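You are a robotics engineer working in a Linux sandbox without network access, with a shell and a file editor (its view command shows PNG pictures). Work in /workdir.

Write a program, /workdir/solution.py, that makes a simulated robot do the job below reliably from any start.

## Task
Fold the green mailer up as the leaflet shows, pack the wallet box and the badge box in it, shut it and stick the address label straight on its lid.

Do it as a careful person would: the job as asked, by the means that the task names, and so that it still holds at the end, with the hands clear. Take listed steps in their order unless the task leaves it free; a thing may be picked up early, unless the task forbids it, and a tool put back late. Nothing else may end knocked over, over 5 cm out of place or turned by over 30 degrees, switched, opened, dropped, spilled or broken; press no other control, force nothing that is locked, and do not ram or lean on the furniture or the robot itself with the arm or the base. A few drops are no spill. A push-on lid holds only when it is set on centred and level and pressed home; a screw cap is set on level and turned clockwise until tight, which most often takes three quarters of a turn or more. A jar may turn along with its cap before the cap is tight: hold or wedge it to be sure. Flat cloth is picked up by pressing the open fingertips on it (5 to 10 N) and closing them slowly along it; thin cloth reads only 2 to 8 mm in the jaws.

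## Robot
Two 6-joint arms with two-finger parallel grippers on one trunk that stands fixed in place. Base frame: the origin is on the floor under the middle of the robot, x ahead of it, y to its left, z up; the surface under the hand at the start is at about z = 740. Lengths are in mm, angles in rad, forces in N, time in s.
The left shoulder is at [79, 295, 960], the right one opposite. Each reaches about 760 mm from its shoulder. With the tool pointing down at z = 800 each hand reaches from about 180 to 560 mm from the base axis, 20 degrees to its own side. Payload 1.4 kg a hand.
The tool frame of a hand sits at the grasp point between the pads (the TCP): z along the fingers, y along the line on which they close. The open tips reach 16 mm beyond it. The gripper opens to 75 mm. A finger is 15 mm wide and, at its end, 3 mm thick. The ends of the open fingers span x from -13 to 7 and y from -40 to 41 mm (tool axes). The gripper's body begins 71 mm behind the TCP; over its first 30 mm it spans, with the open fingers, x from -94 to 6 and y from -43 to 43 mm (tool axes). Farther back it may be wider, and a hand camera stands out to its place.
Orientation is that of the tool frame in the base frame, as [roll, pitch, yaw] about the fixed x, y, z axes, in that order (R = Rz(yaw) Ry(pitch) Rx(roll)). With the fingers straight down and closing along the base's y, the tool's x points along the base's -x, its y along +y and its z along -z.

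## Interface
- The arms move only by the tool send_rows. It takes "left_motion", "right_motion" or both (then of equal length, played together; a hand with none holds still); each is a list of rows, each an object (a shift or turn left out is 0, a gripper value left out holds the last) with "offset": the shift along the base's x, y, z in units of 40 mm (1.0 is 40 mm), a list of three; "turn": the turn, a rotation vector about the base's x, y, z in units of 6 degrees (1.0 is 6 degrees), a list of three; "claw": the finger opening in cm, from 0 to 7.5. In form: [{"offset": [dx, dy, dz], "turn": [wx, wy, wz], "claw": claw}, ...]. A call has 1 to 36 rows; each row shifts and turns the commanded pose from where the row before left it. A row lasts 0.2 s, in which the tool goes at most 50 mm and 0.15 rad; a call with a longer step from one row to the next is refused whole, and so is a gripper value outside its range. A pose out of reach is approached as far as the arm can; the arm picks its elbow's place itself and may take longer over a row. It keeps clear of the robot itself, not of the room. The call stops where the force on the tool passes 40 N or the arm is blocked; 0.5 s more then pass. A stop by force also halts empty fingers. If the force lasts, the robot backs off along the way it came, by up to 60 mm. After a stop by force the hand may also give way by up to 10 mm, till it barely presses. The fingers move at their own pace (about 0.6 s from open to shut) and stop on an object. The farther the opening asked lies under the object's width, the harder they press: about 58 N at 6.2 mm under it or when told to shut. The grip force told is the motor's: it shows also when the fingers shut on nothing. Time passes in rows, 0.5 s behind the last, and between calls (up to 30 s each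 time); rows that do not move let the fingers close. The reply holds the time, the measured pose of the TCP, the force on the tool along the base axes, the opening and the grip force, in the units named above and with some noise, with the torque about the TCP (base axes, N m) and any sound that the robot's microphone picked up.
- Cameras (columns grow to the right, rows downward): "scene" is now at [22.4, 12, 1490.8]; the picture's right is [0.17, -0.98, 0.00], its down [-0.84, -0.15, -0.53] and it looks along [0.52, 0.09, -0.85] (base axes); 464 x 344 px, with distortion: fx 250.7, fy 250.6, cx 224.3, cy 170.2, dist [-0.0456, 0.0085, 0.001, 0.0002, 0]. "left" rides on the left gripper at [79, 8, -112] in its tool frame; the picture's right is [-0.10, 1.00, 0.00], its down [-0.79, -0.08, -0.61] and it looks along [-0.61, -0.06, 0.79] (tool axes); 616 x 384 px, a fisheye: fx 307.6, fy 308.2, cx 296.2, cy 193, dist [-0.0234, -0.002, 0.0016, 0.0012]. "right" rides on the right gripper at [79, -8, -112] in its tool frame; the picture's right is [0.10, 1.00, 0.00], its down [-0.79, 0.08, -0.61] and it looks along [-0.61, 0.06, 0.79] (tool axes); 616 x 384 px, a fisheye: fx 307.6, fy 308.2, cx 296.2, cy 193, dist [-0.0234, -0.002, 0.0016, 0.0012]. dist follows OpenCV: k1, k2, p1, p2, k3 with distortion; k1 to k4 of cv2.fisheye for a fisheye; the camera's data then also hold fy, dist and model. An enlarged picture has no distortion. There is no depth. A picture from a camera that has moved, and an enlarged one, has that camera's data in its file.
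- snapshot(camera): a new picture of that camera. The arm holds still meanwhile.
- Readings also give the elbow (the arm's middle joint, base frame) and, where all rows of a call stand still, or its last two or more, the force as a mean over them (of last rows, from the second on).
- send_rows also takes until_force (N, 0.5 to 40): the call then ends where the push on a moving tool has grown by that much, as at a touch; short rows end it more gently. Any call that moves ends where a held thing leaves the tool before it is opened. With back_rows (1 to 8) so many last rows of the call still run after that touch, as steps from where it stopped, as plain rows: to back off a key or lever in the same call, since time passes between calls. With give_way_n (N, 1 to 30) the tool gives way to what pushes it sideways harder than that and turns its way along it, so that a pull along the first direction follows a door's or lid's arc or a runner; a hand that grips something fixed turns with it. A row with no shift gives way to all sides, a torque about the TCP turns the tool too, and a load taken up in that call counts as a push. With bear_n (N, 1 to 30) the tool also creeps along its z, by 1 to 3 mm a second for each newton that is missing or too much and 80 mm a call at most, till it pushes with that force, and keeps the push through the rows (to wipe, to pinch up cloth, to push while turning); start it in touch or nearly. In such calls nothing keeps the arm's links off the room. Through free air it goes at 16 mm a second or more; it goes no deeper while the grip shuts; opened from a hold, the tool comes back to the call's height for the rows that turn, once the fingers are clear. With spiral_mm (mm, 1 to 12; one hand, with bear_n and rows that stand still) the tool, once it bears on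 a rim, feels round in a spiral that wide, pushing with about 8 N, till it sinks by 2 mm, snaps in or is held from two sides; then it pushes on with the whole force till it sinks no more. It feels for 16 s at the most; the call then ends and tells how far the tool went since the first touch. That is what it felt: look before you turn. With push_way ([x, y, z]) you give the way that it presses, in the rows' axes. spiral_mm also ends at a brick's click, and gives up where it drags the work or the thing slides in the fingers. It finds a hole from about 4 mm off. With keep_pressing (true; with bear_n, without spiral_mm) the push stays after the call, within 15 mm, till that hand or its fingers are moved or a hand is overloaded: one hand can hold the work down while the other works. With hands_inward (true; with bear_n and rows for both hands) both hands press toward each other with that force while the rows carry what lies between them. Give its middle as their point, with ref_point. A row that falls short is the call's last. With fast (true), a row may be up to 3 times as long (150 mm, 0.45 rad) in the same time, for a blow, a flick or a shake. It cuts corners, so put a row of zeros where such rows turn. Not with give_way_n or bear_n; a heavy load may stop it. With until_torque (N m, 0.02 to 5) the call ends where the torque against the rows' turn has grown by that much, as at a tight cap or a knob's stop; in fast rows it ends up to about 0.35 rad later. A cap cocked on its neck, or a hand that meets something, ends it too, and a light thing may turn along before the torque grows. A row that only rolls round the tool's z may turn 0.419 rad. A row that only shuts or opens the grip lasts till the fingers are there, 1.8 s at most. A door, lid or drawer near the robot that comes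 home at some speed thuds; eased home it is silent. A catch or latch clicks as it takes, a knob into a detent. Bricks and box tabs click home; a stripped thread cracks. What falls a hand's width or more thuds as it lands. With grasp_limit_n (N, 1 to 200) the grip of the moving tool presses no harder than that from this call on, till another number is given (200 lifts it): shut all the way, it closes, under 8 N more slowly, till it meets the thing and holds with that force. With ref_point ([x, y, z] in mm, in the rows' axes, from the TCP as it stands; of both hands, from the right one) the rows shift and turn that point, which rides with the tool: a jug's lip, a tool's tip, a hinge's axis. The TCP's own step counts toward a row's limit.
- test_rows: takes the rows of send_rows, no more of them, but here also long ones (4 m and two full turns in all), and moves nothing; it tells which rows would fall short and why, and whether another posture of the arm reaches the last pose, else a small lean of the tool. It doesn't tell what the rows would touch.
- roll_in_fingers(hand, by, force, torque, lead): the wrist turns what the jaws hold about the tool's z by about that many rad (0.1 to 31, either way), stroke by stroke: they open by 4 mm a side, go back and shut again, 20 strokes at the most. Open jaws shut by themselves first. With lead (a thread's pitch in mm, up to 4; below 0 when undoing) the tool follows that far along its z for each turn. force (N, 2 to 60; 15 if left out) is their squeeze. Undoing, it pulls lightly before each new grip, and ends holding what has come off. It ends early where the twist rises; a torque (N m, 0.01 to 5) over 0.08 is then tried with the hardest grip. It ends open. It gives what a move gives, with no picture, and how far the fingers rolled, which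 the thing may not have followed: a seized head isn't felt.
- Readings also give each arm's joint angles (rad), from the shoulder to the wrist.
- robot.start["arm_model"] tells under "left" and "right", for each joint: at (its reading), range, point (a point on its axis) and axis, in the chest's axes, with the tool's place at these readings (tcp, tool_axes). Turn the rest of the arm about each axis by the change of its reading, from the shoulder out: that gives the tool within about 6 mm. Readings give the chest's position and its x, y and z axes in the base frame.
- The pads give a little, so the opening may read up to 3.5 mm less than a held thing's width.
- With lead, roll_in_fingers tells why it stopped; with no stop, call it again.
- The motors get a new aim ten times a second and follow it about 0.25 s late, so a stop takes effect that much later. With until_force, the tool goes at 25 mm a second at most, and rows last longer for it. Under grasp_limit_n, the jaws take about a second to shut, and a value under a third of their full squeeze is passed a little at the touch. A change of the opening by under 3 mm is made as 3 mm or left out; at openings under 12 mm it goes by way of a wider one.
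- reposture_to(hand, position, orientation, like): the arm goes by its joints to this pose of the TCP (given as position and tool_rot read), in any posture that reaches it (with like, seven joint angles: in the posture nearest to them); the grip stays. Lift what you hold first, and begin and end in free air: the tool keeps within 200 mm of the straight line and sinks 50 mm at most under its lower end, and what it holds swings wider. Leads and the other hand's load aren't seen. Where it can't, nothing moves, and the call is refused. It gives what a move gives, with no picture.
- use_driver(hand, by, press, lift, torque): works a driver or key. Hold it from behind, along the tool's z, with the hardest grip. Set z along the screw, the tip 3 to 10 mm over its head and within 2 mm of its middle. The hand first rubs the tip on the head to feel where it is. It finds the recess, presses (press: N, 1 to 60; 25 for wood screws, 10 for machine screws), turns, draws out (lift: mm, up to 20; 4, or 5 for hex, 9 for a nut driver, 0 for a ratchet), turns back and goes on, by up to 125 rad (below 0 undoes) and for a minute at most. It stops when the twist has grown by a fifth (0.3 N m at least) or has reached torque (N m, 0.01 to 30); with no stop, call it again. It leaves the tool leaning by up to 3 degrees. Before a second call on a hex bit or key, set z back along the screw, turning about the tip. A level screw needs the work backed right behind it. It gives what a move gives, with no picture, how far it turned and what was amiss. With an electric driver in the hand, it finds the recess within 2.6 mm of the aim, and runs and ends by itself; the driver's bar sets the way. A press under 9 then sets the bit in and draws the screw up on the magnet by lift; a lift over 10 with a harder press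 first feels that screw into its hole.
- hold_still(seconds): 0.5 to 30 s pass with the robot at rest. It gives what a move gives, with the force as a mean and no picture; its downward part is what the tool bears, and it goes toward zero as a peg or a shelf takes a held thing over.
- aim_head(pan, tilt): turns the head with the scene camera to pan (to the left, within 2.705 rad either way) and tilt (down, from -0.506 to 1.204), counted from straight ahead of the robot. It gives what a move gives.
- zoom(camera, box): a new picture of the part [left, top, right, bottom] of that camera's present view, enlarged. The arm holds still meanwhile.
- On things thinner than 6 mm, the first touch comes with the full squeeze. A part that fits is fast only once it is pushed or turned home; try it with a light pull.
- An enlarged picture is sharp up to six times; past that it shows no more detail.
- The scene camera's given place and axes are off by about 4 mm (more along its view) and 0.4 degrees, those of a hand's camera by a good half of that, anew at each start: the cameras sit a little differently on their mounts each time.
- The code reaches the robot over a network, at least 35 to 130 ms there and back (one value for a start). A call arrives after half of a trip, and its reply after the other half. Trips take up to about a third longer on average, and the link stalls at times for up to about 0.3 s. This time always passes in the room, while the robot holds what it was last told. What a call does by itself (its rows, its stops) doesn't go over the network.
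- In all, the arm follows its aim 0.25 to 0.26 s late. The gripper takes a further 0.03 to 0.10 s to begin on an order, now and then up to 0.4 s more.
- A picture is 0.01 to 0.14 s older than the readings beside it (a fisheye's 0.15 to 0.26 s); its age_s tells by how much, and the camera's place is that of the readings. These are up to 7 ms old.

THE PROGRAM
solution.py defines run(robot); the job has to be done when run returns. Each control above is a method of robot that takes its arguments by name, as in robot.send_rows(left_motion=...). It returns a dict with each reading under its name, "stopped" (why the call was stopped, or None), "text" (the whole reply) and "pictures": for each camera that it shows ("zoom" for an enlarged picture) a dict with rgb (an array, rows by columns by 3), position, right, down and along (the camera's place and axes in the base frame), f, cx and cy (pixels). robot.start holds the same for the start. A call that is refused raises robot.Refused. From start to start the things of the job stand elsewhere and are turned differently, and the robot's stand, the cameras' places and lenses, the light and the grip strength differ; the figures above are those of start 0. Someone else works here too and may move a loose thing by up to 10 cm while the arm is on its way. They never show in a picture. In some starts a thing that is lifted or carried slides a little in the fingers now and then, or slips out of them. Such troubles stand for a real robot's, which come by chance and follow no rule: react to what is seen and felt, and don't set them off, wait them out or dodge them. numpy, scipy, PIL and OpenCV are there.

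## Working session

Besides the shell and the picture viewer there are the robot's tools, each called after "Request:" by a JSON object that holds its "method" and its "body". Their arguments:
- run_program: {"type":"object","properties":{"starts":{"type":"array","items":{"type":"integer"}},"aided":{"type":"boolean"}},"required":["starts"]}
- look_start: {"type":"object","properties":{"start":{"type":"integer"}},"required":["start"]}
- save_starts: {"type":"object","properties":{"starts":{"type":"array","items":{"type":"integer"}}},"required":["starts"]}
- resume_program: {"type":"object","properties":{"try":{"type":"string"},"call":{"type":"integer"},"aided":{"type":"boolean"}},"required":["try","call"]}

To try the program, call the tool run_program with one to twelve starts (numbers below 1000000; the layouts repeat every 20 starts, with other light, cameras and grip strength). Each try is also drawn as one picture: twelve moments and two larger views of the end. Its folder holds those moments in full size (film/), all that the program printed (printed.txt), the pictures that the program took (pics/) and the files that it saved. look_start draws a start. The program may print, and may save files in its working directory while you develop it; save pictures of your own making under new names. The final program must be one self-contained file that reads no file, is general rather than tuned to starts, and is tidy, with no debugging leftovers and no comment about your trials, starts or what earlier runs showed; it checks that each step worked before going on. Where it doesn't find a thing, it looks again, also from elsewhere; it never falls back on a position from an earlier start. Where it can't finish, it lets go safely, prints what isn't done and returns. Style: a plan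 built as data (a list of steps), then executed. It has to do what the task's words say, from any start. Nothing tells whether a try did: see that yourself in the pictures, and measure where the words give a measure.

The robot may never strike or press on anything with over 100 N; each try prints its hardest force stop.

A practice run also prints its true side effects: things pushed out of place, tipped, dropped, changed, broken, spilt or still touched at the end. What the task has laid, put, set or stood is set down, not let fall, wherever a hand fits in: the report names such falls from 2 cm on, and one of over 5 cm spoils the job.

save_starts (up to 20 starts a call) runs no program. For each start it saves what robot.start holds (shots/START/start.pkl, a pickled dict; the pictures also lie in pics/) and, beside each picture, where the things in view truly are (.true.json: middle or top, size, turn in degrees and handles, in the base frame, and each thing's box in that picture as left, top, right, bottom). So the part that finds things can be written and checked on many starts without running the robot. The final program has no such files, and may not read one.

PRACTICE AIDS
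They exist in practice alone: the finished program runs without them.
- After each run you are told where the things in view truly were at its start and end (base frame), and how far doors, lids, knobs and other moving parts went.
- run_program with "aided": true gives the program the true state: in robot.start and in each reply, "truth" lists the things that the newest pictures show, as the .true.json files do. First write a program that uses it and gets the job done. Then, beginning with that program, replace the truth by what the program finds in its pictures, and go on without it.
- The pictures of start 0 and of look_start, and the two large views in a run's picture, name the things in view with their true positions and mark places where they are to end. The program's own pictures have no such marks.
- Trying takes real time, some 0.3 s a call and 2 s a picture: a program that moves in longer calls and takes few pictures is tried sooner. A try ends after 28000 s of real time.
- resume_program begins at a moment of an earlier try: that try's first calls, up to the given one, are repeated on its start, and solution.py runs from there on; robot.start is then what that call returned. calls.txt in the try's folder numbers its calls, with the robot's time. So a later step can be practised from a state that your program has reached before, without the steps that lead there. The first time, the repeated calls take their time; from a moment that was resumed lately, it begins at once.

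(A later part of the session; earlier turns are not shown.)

View /tmp/m.png

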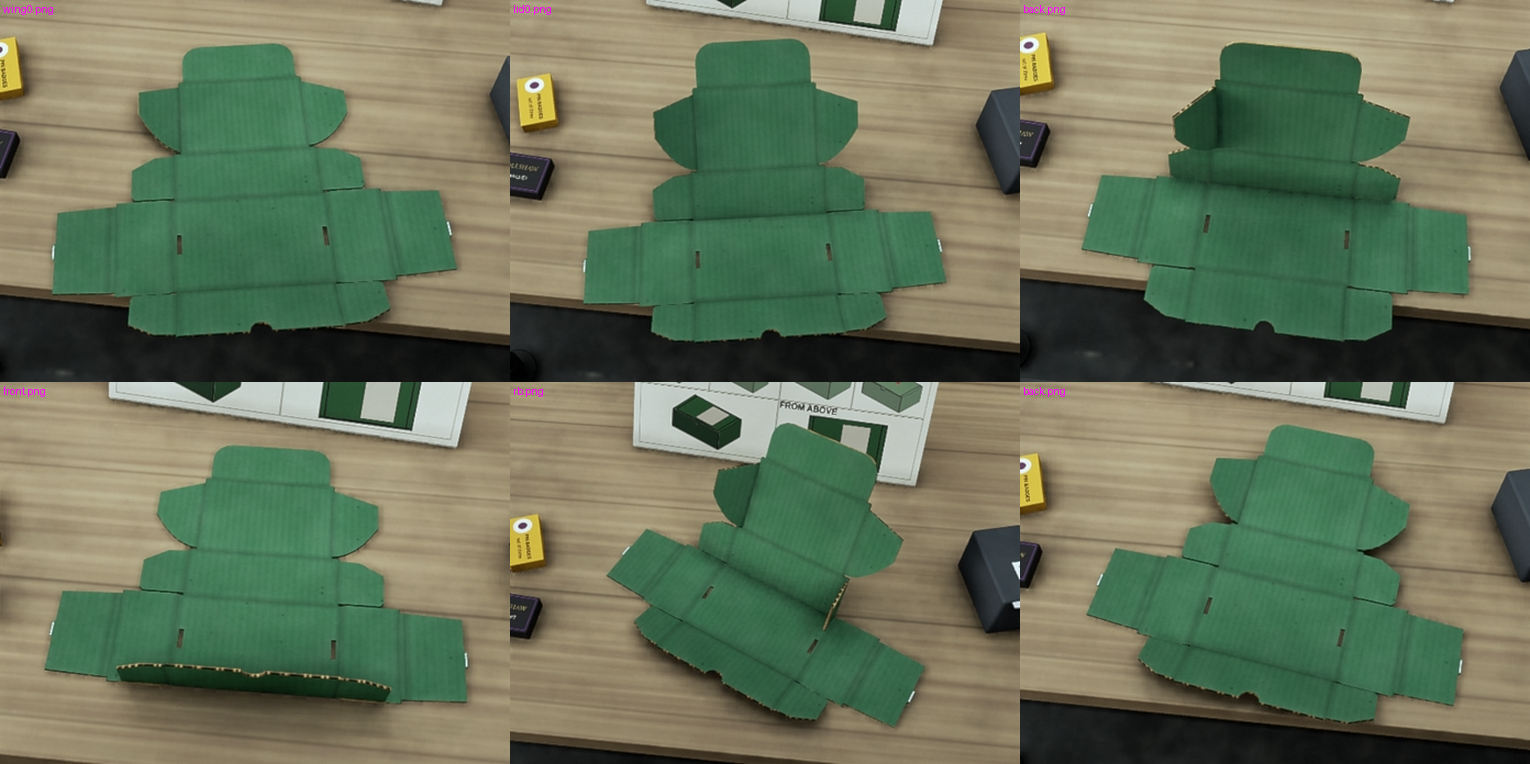

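```bash
cd /workdir && cat tools/b.sh && ls -la dev tools && wc -l dev/*.py
```

```text
#!/bin/bash
/workdir/tools/build.sh a_core.py b_blank.py c_model c_sight.py d_hands.py e_fold.py dbg.py cal_dev.py x_dev.py "$@"
dev:
total 204
drwxr-xr-x 2 agent agent  4096 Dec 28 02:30 .
drwxr-xr-x 9 agent agent  4096 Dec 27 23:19 ..
-rw-r--r-- 1 agent agent 19713 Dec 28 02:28 a_core.py
-rw-r--r-- 1 agent agent 16223 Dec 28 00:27 a_core_v1.py
-rw-r--r-- 1 agent agent  7657 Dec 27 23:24 b_blank.py
-rw-r--r-- 1 agent agent  9494 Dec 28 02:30 c_model.py
-rw-r--r-- 1 agent agent  5452 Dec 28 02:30 c_sight.py
-rw-r--r-- 1 agent agent  2356 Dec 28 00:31 cal_dev.py
-rw-r--r-- 1 agent agent  7233 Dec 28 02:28 d_hands.py
-rw-r--r-- 1 agent agent  2567 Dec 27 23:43 dbg.py
-rw-r--r-- 1 agent agent  1163 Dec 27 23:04 e1.py
-rw-r--r-- 1 agent agent  1894 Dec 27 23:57 e10.py
-rw-r--r-- 1 agent agent  2423 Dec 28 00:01 e11.py
-rw-r--r-- 1 agent agent   585 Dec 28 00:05 e12.py
-rw-r--r-- 1 agent agent  2074 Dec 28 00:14 e13.py
-rw-r--r-- 1 agent agent  1795 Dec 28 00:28 e14.py
-rw-r--r-- 1 agent agent   372 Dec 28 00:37 e15.py
-rw-r--r-- 1 agent agent   471 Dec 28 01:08 e16.py
-rw-r--r-- 1 agent agent  2226 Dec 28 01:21 e17.py
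-rw-r--r-- 1 agent agent   449 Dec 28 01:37 e18.py
-rw-r--r-- 1 agent agent  1247 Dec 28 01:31 e19.py
-rw-r--r-- 1 agent agent  1876 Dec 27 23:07 e2.py
-rw-r--r-- 1 agent agent   618 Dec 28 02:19 e20.py
-rw-r--r-- 1 agent agent  1063 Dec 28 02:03 e21.py
-rw-r--r-- 1 agent agent  1181 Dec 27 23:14 e3.py
-rw-r--r-- 1 agent agent  3141 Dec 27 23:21 e4.py
-rw-r--r-- 1 agent agent  2025 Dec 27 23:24 e5.py
-rw-r--r-- 1 agent agent  2134 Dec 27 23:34 e6.py
-rw-r--r-- 1 agent agent  1934 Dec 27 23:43 e7.py
-rw-r--r-- 1 agent agent  1475 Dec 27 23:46 e8.py
-rw-r--r-- 1 agent agent  1540 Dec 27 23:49 e9.py
-rw-r--r-- 1 agent agent 13890 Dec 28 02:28 e_fold.py
-rw-r--r-- 1 agent agent  1904 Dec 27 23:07 kin0.py
-rw-r--r-- 1 agent agent  2930 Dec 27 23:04 lib0.py
-rw-r--r-- 1 agent agent  3913 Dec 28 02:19 x_dev.py
-rw-r--r-- 1 agent agent  1831 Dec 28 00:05 x_help.py

tools:
total 60
drwxr-xr-x 2 agent agent 4096 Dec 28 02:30 .
drwxr-xr-x 9 agent agent 4096 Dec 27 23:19 ..
-rwxr-xr-x 1 agent agent  129 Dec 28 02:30 b.sh
-rwxr-xr-x 1 agent agent  105 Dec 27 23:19 build.sh
-rw-r--r-- 1 agent agent 3273 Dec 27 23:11 calfit.py
-rw-r--r-- 1 agent agent 3477 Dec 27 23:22 calgls.py
-rw-r--r-- 1 agent agent 2663 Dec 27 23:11 calmodel.py
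-rw-r--r-- 1 agent agent 2529 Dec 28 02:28 dry.py
-rw-r--r-- 1 agent agent  343 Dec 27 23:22 env.py
-rw-r--r-- 1 agent agent  671 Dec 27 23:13 fric.py
-rw-r--r-- 1 agent agent  734 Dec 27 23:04 geom.py
-rwxr-xr-x 1 agent agent  261 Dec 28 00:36 l.sh
-rw-r--r-- 1 agent agent  779 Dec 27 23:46 mont.py
-rw-r--r-- 1 agent agent 1191 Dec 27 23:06 rect.py
-rw-r--r-- 1 agent agent  747 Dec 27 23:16 t3.py
   436 dev/a_core.py
   378 dev/a_core_v1.py
   155 dev/b_blank.py
   187 dev/c_model.py
   107 dev/c_sight.py
    42 dev/cal_dev.py
   143 dev/d_hands.py
    51 dev/dbg.py
    24 dev/e1.py
    33 dev/e10.py
    37 dev/e11.py
    14 dev/e12.py
    40 dev/e13.py
    29 dev/e14.py
     7 dev/e15.py
     8 dev/e16.py
    25 dev/e17.py
     9 dev/e18.py
    20 dev/e19.py
    34 dev/e2.py
    13 dev/e20.py
    17 dev/e21.py
    27 dev/e3.py
    51 dev/e4.py
    30 dev/e5.py
    36 dev/e6.py
    34 dev/e7.py
    25 dev/e8.py
    24 dev/e9.py
   273 dev/e_fold.py
    29 dev/kin0.py
    55 dev/lib0.py
    65 dev/x_dev.py
    27 dev/x_help.py
  2485 total
```

```bash
cd /workdir && cat > tools/b.sh <<'EOF'
#!/bin/bash
/workdir/tools/build.sh a_core.py b_blank.py c_model.py c_sight.py d_hands.py e_fold.py dbg.py cal_dev.py x_dev.py "$@"
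EOF
tools/b.sh e20.py; cat dev/a_core.py
```

```text
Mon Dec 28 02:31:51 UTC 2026
from typing import NamedTuple

import numpy as np
import cv2
from scipy.sparse.csgraph import dijkstra
from scipy.spatial.distance import cdist
from scipy.spatial.transform import Rotation

SIDES = ("left", "right")
TABLE = 740.0
UP = np.array([0.0, 0.0, 1.0])
TIP = np.array([1.5, 0.0, 16.0])


class Trouble(Exception):
    """A step could not be done or did not work."""


# ---------------------------------------------------------------- poses

def unit(v):
    v = np.asarray(v, float)
    return v / np.linalg.norm(v, axis=-1, keepdims=True)


def spin(axis, angle):
    """Rotation matrices about a unit axis (rad)."""
    x, y, z = axis
    k, angle = np.array([[0, -z, y], [z, 0, -x], [-y, x, 0]]), np.asarray(angle)[..., None, None]
    return np.eye(3) + np.sin(angle) * k + (1 - np.cos(angle)) * (k @ k)


def turn(axis, degrees):
    return spin(unit(axis), np.radians(degrees))


def from_vector(v):
    size = np.linalg.norm(v)
    return spin(np.asarray(v) / size, size) if size > 1e-12 else np.eye(3)


def to_vector(rot):
    return cv2.Rodrigues(np.ascontiguousarray(rot))[0].ravel() if np.trace(rot) < 2.9 else \
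        np.array([rot[2, 1] - rot[1, 2], rot[0, 2] - rot[2, 0], rot[1, 0] - rot[0, 1]]) \
        * (0.5 + (3 - np.trace(rot)) / 12)


def pose(place=(0, 0, 0), rot=np.eye(3)):
    t = np.zeros(np.broadcast_shapes(np.shape(place)[:-1], np.shape(rot)[:-2]) + (4, 4))
    t[..., :3, :3], t[..., :3, 3], t[..., 3, 3] = rot, place, 1
    return t


def holding(rot, own, place):
    """The poses with these rotations that put a point of their own at a place."""
    return pose(place - (rot @ np.asarray(own, float)[..., None])[..., 0], rot)


def about(point, axis, degrees):
    """The motion that turns about a line."""
    return holding(turn(axis, degrees), point, point)


def flat(x, y, yaw, z=TABLE):
    return pose((x, y, z), turn(UP, yaw))


def yaw_of(t):
    return np.degrees(np.arctan2(t[1, 0], t[0, 0]))


def wrap(degrees, period=360.0):
    return (degrees + period / 2) % period - period / 2


def inv(t):
    return holding(np.swapaxes(t[..., :3, :3], -1, -2), t[..., :3, 3], 0)


def carry(t, points):
    points = np.asarray(points, float)
    shift = t[..., :3, 3] if points.ndim == 1 or t.ndim == 2 else t[..., None, :3, 3]
    return points @ np.swapaxes(t[..., :3, :3], -1, -2) + shift


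def gap(a, b):
    """Shift and turn that take pose a to pose b."""
    return np.r_[b[:3, 3] - a[:3, 3], to_vector(b[:3, :3] @ a[:3, :3].T)]


def nudged(t, d):
    return pose(t[:3, 3] + d[:3], from_vector(d[3:]) @ t[:3, :3])


def pointing(along=-UP, face=(-1, 0, 0)):
    """Tool rotations from the way the fingers point and the way the camera side faces."""
    z = unit(along)
    x = unit(face - (face * z).sum(-1, keepdims=True) * z)
    return np.stack(np.broadcast_arrays(x, np.cross(z, x), z), -1)


def hand(tip, along=-UP, face=(-1, 0, 0)):
    return holding(pointing(along, face), TIP, tip)


def raised(t, height):
    return pose((0, 0, height)) @ t


# ---------------------------------------------------------------- one arm

class Arm:
    """Kinematics of one arm, with what is known of its joint errors and friction."""

    JOINTS = [0, 1, 3, 4, 5, 6]
    LINKS, CRANK, WRIST = (20.0, 264.0, 252.14, 74.1), np.radians(13.77), np.array([-44.0, 0.0, -166.3])
    STIFFNESS = np.array([80, 80, 80, 10, 10, 10]) * 1000.0
    PLAY = np.radians([0.23, 0.13, 0.14, 0.15, 0.16, 0.27])
    DROOP = np.radians([0, 0, 0, 0.28, 0.12, 0.08])
    # The errors: joint offsets (6), the foot's shift and turn (6), the camera mount's (6), the amount of play.
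    USUAL = np.r_[np.zeros(18), 1.0]
    SPREAD = np.r_[np.radians([0.8, 0.8, 0.8, 2.5, 1.5, 3]), 4, 4, 2.5, np.radians([0.45, 0.45, 0.01]),
                   [1.0] * 3, np.radians([0.15] * 3), 0.35]

    def __init__(self, start, side):
        model, chest = start["arm_model"][side], np.array(start["chest position"])
        self.side = side
        self.sign = 1 if side == "left" else -1
        self.zero = np.array(model["at"])[self.JOINTS]
        self.limits = np.array(model["range"])[self.JOINTS]
        self.points = np.array(model["point"])[self.JOINTS] + chest
        self.axes = np.array([unit(a) for a in np.array(model["axis"])[self.JOINTS]])
        self.home = pose(model["tcp"] + chest, Rotation.from_matrix(np.transpose(model["tool_axes"])).as_matrix())
        joints = self.chain(np.zeros(6))[1]
        self.shoulder = np.r_[joints[0, :2], joints[1, 2]]
        self.errors = self.USUAL.copy()
        self.lag = np.radians([[0.35, 0.85, 0.75, 0.8, 0.65, 0.4]] * 2)
        self.way = np.zeros(6)
        self.command, self.adrift = None, False
        self.read(start)
        self.restart()
        self.mount = inv(self.reading) @ View(start["pictures"][side]).pose

    def read(self, reply):
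        rot = Rotation.from_euler("xyz", reply[self.side + "_tool_rot"]).as_matrix()
        self.reading = pose(reply[self.side + "_position"], rot)
        self.q = self.solve(self.reading)[0]
        self.command = self.reading if self.command is None else self.command
        self.wound = self.solve(self.command)[0] - self.q
        self.slack = np.tanh(self.wound / (0.6 * self.lag.mean(0)))
        self.width = reply[self.side + "_width"]
        self.posture = list(reply[self.side + "_joint angles"])
        self.felt = np.array(reply[self.side + "_contact_force"])

    def chain(self, q):
        """The tool's pose, and a point and the direction of each joint's axis."""
        rot, shift = np.eye(3), np.zeros(3)
        points, axes = np.empty((6, 3)), np.empty((6, 3))
        for i in range(6):
            points[i], axes[i] = rot @ self.points[i] + shift, rot @ self.axes[i]
            rot = rot @ spin(self.axes[i], q[i] - self.zero[i])
            shift = points[i] - rot @ self.points[i]
        return pose(shift, rot) @ self.home, points, axes

    def solve(self, target):
        """Joint angles for tool poses, and how far (rad) they stay from their ends."""
        x, z = target[..., :3, 0], target[..., :3, 2]
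        wrist = carry(target, self.WRIST) - self.shoulder
        heading = np.arctan2(wrist[..., 1], wrist[..., 0])
        out = np.stack([np.cos(heading), np.sin(heading), 0 * heading], -1)
        pitch = np.arctan2((z * out).sum(-1), z[..., 2]) % (2 * np.pi)
        swing = np.arccos(np.clip(self.sign * (z * np.cross(out, UP)).sum(-1), -1, 1))
        under = np.cos(pitch)[..., None] * out - np.sin(pitch)[..., None] * UP
        roll = np.arctan2(self.sign * (x * np.cross(under, z)).sum(-1), (x * under).sum(-1))
        offset, upper, fore, last = self.LINKS
        r = np.hypot(wrist[..., 0], wrist[..., 1]) - offset - last * np.sin(pitch)
        h = wrist[..., 2] - last * np.cos(pitch)
        bend = np.arccos(np.clip((r * r + h * h - upper**2 - fore**2) / (2 * upper * fore), -1, 1))
        lean = np.arctan2(r, h) - np.arctan2(fore * np.sin(bend), upper + fore * np.cos(bend))
        q = np.stack([-self.sign * heading, lean, bend + self.CRANK, pitch - lean - bend - self.CRANK, swing, roll], -1)
        return q, np.minimum(np.minimum(q - self.limits[:, 0], self.limits[:, 1] - q).min(-1), bend - 0.3)

    def forward(self, q):
        """Tool poses for joint angles, and the places of shoulder, elbow, knuckle, wrist and wrist motor."""
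        out = np.stack([np.cos(q[..., 0]), -self.sign * np.sin(q[..., 0]), 0 * q[..., 0]], -1)

        def link(pitch):
            return np.sin(pitch)[..., None] * out + np.cos(pitch)[..., None] * UP

        pitch, swing, roll = q[..., 1:4].sum(-1), q[..., 4:5], self.sign * q[..., 5:6]
        under = link(pitch + np.pi / 2)
        steps = [out, link(q[..., 1]), link(q[..., 1] + q[..., 2] - self.CRANK), link(pitch), under]
        joints = self.shoulder + np.cumsum(np.stack(steps, -2) * np.r_[self.LINKS, -55][:, None], -2)
        z = np.sin(swing) * link(pitch) + self.sign * np.cos(swing) * np.cross(out, UP)
        rot = pointing(z, np.cos(roll) * under + np.sin(roll) * np.cross(under, z))
        return holding(rot, self.WRIST, joints[..., 3, :]), joints

    def weight(self, q):
        """Rough gravity torque on each joint (N m)."""
        tool, points, axes = self.chain(q)
        masses = np.array([1.3, 1.0, 0.45, 0.4, 0.7])[:, None]
        middles = np.vstack([(points[1:4] + points[2:5]) / 2, points[5], carry(tool, (-35, 0, -95))])
        levers = [((middles[max(j - 1, 0):] - points[j]) * masses[max(j - 1, 0):]).sum(0) for j in range(6)]
        return (axes * np.cross(levers, (0, 0, -0.00981))).sum(1)

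    def true_joints(self, q, slack, errors):
        return q + errors[:6] + self.DROOP * np.tanh(self.weight(q) / 0.1) - errors[18] * self.PLAY * slack

    def foot(self, errors):
        """The motion from where the arm is said to be mounted to where it is."""
        return nudged(pose(self.points[0]), errors[6:12]) @ pose(-self.points[0])

    def true_tool(self, q, slack, errors):
        return self.foot(errors) @ self.chain(self.true_joints(q, slack, errors))[0]

    def tool(self):
        """Where the tool truly is."""
        return self.true_tool(self.q, self.slack, self.errors)

    def tip(self):
        return carry(self.tool(), TIP)

    def lens(self, errors=None):
        """The camera's pose in the tool frame."""
        return nudged(self.mount, (self.errors if errors is None else errors)[12:18])

    def miss(self):
        """From where the fingertips are to where they are wanted."""
        return carry(self.aim, TIP) - self.tip()

    def push(self):
        """The force that the fingertips exert, from how far the joints are wound up."""
        wound = self.wound - np.clip(self.wound, -self.lag[0], self.lag[1]) * 0.9
        tool, points, axes = self.chain(self.q)
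        levers = np.cross(axes, carry(tool, TIP) - points)
        return np.linalg.lstsq(levers / self.STIFFNESS[:, None], wound, rcond=None)[0]

    def strongest(self, target, way):
        """The hardest push at a pose that doesn't wind the joints up so far that the arm counts as blocked."""
        tool, points, axes = self.chain(self.solve(target)[0])
        wind = np.cross(axes, carry(tool, TIP) - points) @ way / self.STIFFNESS
        return min(np.radians(10) / np.abs(wind).max(), 0.36 / np.linalg.norm(wind @ axes))

    def row(self, target, force):
        """The row that takes the tool to a true pose, allowing for friction, play and a wanted push."""
        q, room = self.solve(inv(self.foot(self.errors)) @ target)
        if room < -0.25:
            raise Trouble(f"the {self.side} hand can't reach {np.round(target[:3, 3])}")
        self.way = np.clip(self.way + (q - self.aim_q) / np.radians(0.15), -1, 1)
        self.aim, self.aim_q = target, q
        wind = self.way * np.where(self.way > 0, self.lag[1], self.lag[0]) + self.load
        tool, points, axes = self.chain(q)
        wind += np.cross(axes, carry(tool, TIP) - points) @ force / self.STIFFNESS
        motors = 2 * q - self.true_joints(q, np.tanh(wind / (0.6 * self.lag.mean(0))), self.errors) + wind
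        motors = np.clip(motors, self.limits[:, 0] + 0.02, self.limits[:, 1] - 0.02)
        step = gap(self.command, self.chain(motors)[0])
        step /= max(1, np.linalg.norm(step[:3]) / 49, np.linalg.norm(step[3:]) / 0.148)
        self.command = nudged(self.command, step)
        return {"offset": (step[:3] / 40).tolist(), "turn": (np.degrees(step[3:]) / 6).tolist()}

    def learn_friction(self):
        """After a move through free air: note how far each joint trails."""
        trail = self.wound - self.load
        for j in np.flatnonzero(np.abs(self.way) == 1):
            k = int(self.way[j] > 0)
            self.lag[k, j] += 0.3 * (np.clip(trail[j] * self.way[j], 0, 0.03) - self.lag[k, j])

    def restart(self):
        """Plan on from where the tool is."""
        self.aim_q = self.true_joints(self.q, self.slack, self.errors)
        self.aim = self.tool()
        self.load, self.wanted, self.claw = np.zeros(6), np.zeros(3), self.width


# ---------------------------------------------------------------- pictures

class View:
    """A picture with its camera."""

    def __init__(self, picture):
        self.rgb = np.asarray(picture["rgb"])
        axes = np.column_stack([picture["right"], picture["down"], picture["along"]])
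        self.pose = pose(picture["position"], Rotation.from_matrix(axes).as_matrix())
        self.focal = np.array([picture["f"], picture.get("fy", picture["f"])], float)
        self.centre = np.array([picture["cx"], picture["cy"]], float)
        self.model, self.dist = picture.get("model"), picture.get("dist")
        self.hidden = np.zeros(self.rgb.shape[:2], np.uint8)

    def project(self, points, camera=None):
        q = carry(inv(self.pose if camera is None else camera), points)
        d = self.dist
        if self.model == "fisheye":
            r = np.hypot(q[..., 0], q[..., 1]) + 1e-9
            t = np.minimum(np.arctan2(r, q[..., 2]), 1.6)
            xy = q[..., :2] * (t * (1 + d[0] * t**2 + d[1] * t**4 + d[2] * t**6 + d[3] * t**8) / r)[..., None]
        else:
            xy = q[..., :2] / np.maximum(q[..., 2:], 1.0)
            if self.model == "radial":
                x, y = xy[..., 0], xy[..., 1]
                r2 = x * x + y * y
                k = 1 + d[0] * r2 + d[1] * r2**2 + d[4] * r2**3
                xy = np.stack([x * k + 2 * d[2] * x * y + d[3] * (r2 + 2 * x * x),
                               y * k + d[2] * (r2 + 2 * y * y) + 2 * d[3] * x * y], -1)
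        return xy * self.focal + self.centre

    def colours(self, blur=0.7):
        """The picture as floats, with what the hands hide blanked out."""
        image = cv2.GaussianBlur(self.rgb.astype(np.float32), (0, 0), blur)
        image[self.hidden > 0] = np.nan
        return image

    def from_above(self, frame, xs, ys, z=0.0):
        """The picture laid out on a plane of a frame; rows follow ys and columns xs."""
        x, y = np.meshgrid(xs, ys)
        return sample(self.colours(), self.project(carry(frame, np.stack([x, y, 0 * x + z], -1))))


def sample(image, at):
    at = np.clip(at, -9, 9999).astype(np.float32)
    return cv2.remap(image, at[..., 0], at[..., 1], cv2.INTER_LINEAR,
                     borderMode=cv2.BORDER_CONSTANT, borderValue=(np.nan,) * 4)


def greenness(image):
    return (image[..., 1] - image[..., 0]) / (image.sum(-1) + 30)


# ---------------------------------------------------------------- both arms

class Mark(NamedTuple):
    """A tool pose to go to, with the opening and the push wanted there and the least rows to take."""
    tool: np.ndarray
    claw: float = None
    force: tuple = (0, 0, 0)
    rows: int = 1
    gradual: bool = False


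class Rig:
    """Moves the arms along true poses and takes pictures."""

    def __init__(self, robot):
        self.robot = robot
        self.arms = {side: Arm(robot.start, side) for side in SIDES}
        self.heard = ""
        self.scene_error = np.eye(4)

    def note(self, reply):
        for arm in self.arms.values():
            if arm.side + "_position" in reply:
                arm.read(reply)
        self.heard += "".join(line for line in reply["text"].lower().splitlines() if "click" in line)
        return reply

    def move(self, paths, step=30.0, **options):
        """Take each named hand through its marks, at most step mm a row; the hands reach their marks together."""
        paths = {side: [mark if isinstance(mark, Mark) else Mark(mark) for mark in path]
                 for side, path in paths.items()}
        rows = {side: [] for side in paths}
        for marks in zip(*paths.values()):
            legs = [(self.arms[side], mark) for side, mark in zip(paths, marks)]
            shifts = [gap(arm.aim @ pose(TIP), mark.tool @ pose(TIP)) for arm, mark in legs]
            count = max(max(np.linalg.norm(d[:3]) / step, np.linalg.norm(d[3:]) / min(0.11, step / 150), mark.rows)
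                        for d, (_, mark) in zip(shifts, legs))
            shares = np.linspace(0, 1, int(np.ceil(count)) + 1)[1:]
            for d, (arm, mark) in zip(shifts, legs):
                tip, force, claw = arm.aim @ pose(TIP), arm.wanted, arm.claw
                arm.wanted = np.array(mark.force, float)
                for share in shares:
                    row = arm.row(nudged(tip, d * share) @ pose(-TIP), force + (arm.wanted - force) * share)
                    if mark.claw is not None:
                        arm.claw = claw + (mark.claw - claw) * (share if mark.gradual else 1)
                        row["claw"] = arm.claw / 10
                    rows[arm.side].append(row)
        for first in range(0, len(rows[next(iter(rows))]), 36):
            motions = {side + "_motion": rows[side][first:first + 36] for side in rows}
            reply = self.note(self.robot.send_rows(**motions, **options))
            if reply["stopped"] or "out of reach" in reply["text"]:
                for side, arm in self.arms.items():
                    if side in paths or np.linalg.norm(arm.felt) < 0.5 * np.linalg.norm(arm.wanted):
                        arm.command = arm.reading
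                        arm.read(reply)
                        arm.restart()
                    arm.adrift = True
                raise Trouble("a move was cut short: " + str(reply["stopped"] or "out of reach"))

    def anchor(self, side):
        """In free air: a stop leaves the commanded pose unknown, so name one."""
        arm = self.arms[side]
        try:
            reply = self.robot.reposture_to(
                hand=side, position=arm.reading[:3, 3].tolist(), like=arm.posture,
                orientation=Rotation.from_matrix(arm.reading[:3, :3]).as_euler("xyz").tolist())
        except self.robot.Refused:
            return
        arm.command, arm.adrift = arm.reading, False
        self.note(reply)
        arm.restart()

    def wait(self, seconds):
        self.note(self.robot.hold_still(seconds=seconds))

    def settle(self, side, within=1.2, tries=3):
        """In free air: bring the fingertips closer to their aim."""
        arm = self.arms[side]
        for _ in range(tries):
            if np.linalg.norm(arm.miss()) < within:
                break
            short = arm.aim_q - arm.true_joints(arm.q, arm.slack, arm.errors)
            turn_back = (np.abs(short) > np.radians(0.12)) & (short * arm.way <= 0)
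            arm.way[turn_back] = np.sign(short[turn_back]) * 0.8
            arm.load = np.where(turn_back, 0, arm.load + short * (short * arm.way > 0))
            self.move({side: [arm.aim]})

    def look(self, camera):
        view = View(self.note(self.robot.snapshot(camera=camera))["pictures"][camera])
        if camera == "scene":
            view.pose = self.scene_error @ view.pose
        else:
            view.pose = self.arms[camera].tool() @ self.arms[camera].lens()
        return view

    def zoom(self, camera, view, points, margin=6):
        """An enlarged picture of the part of a view that holds the points."""
        at, size = view.project(points), np.array(view.rgb.shape[1::-1], float)
        low, high = at.min(0) - margin, at.max(0) + margin
        half = size * np.clip(((high - low) / size).max(), 1 / 6, 1) / 2
        middle = np.clip((low + high) / 2, half, size - half)
        reply = self.robot.zoom(camera=camera, box=np.r_[middle - half, middle + half].tolist())
        close = View(reply["pictures"]["zoom"])
        if camera == "scene":
            close.pose = self.scene_error @ close.pose
        else:
            arm = self.arms[camera]
            close.pose = arm.tool() @ arm.lens() @ inv(arm.reading @ arm.mount) @ close.pose
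        return close
```

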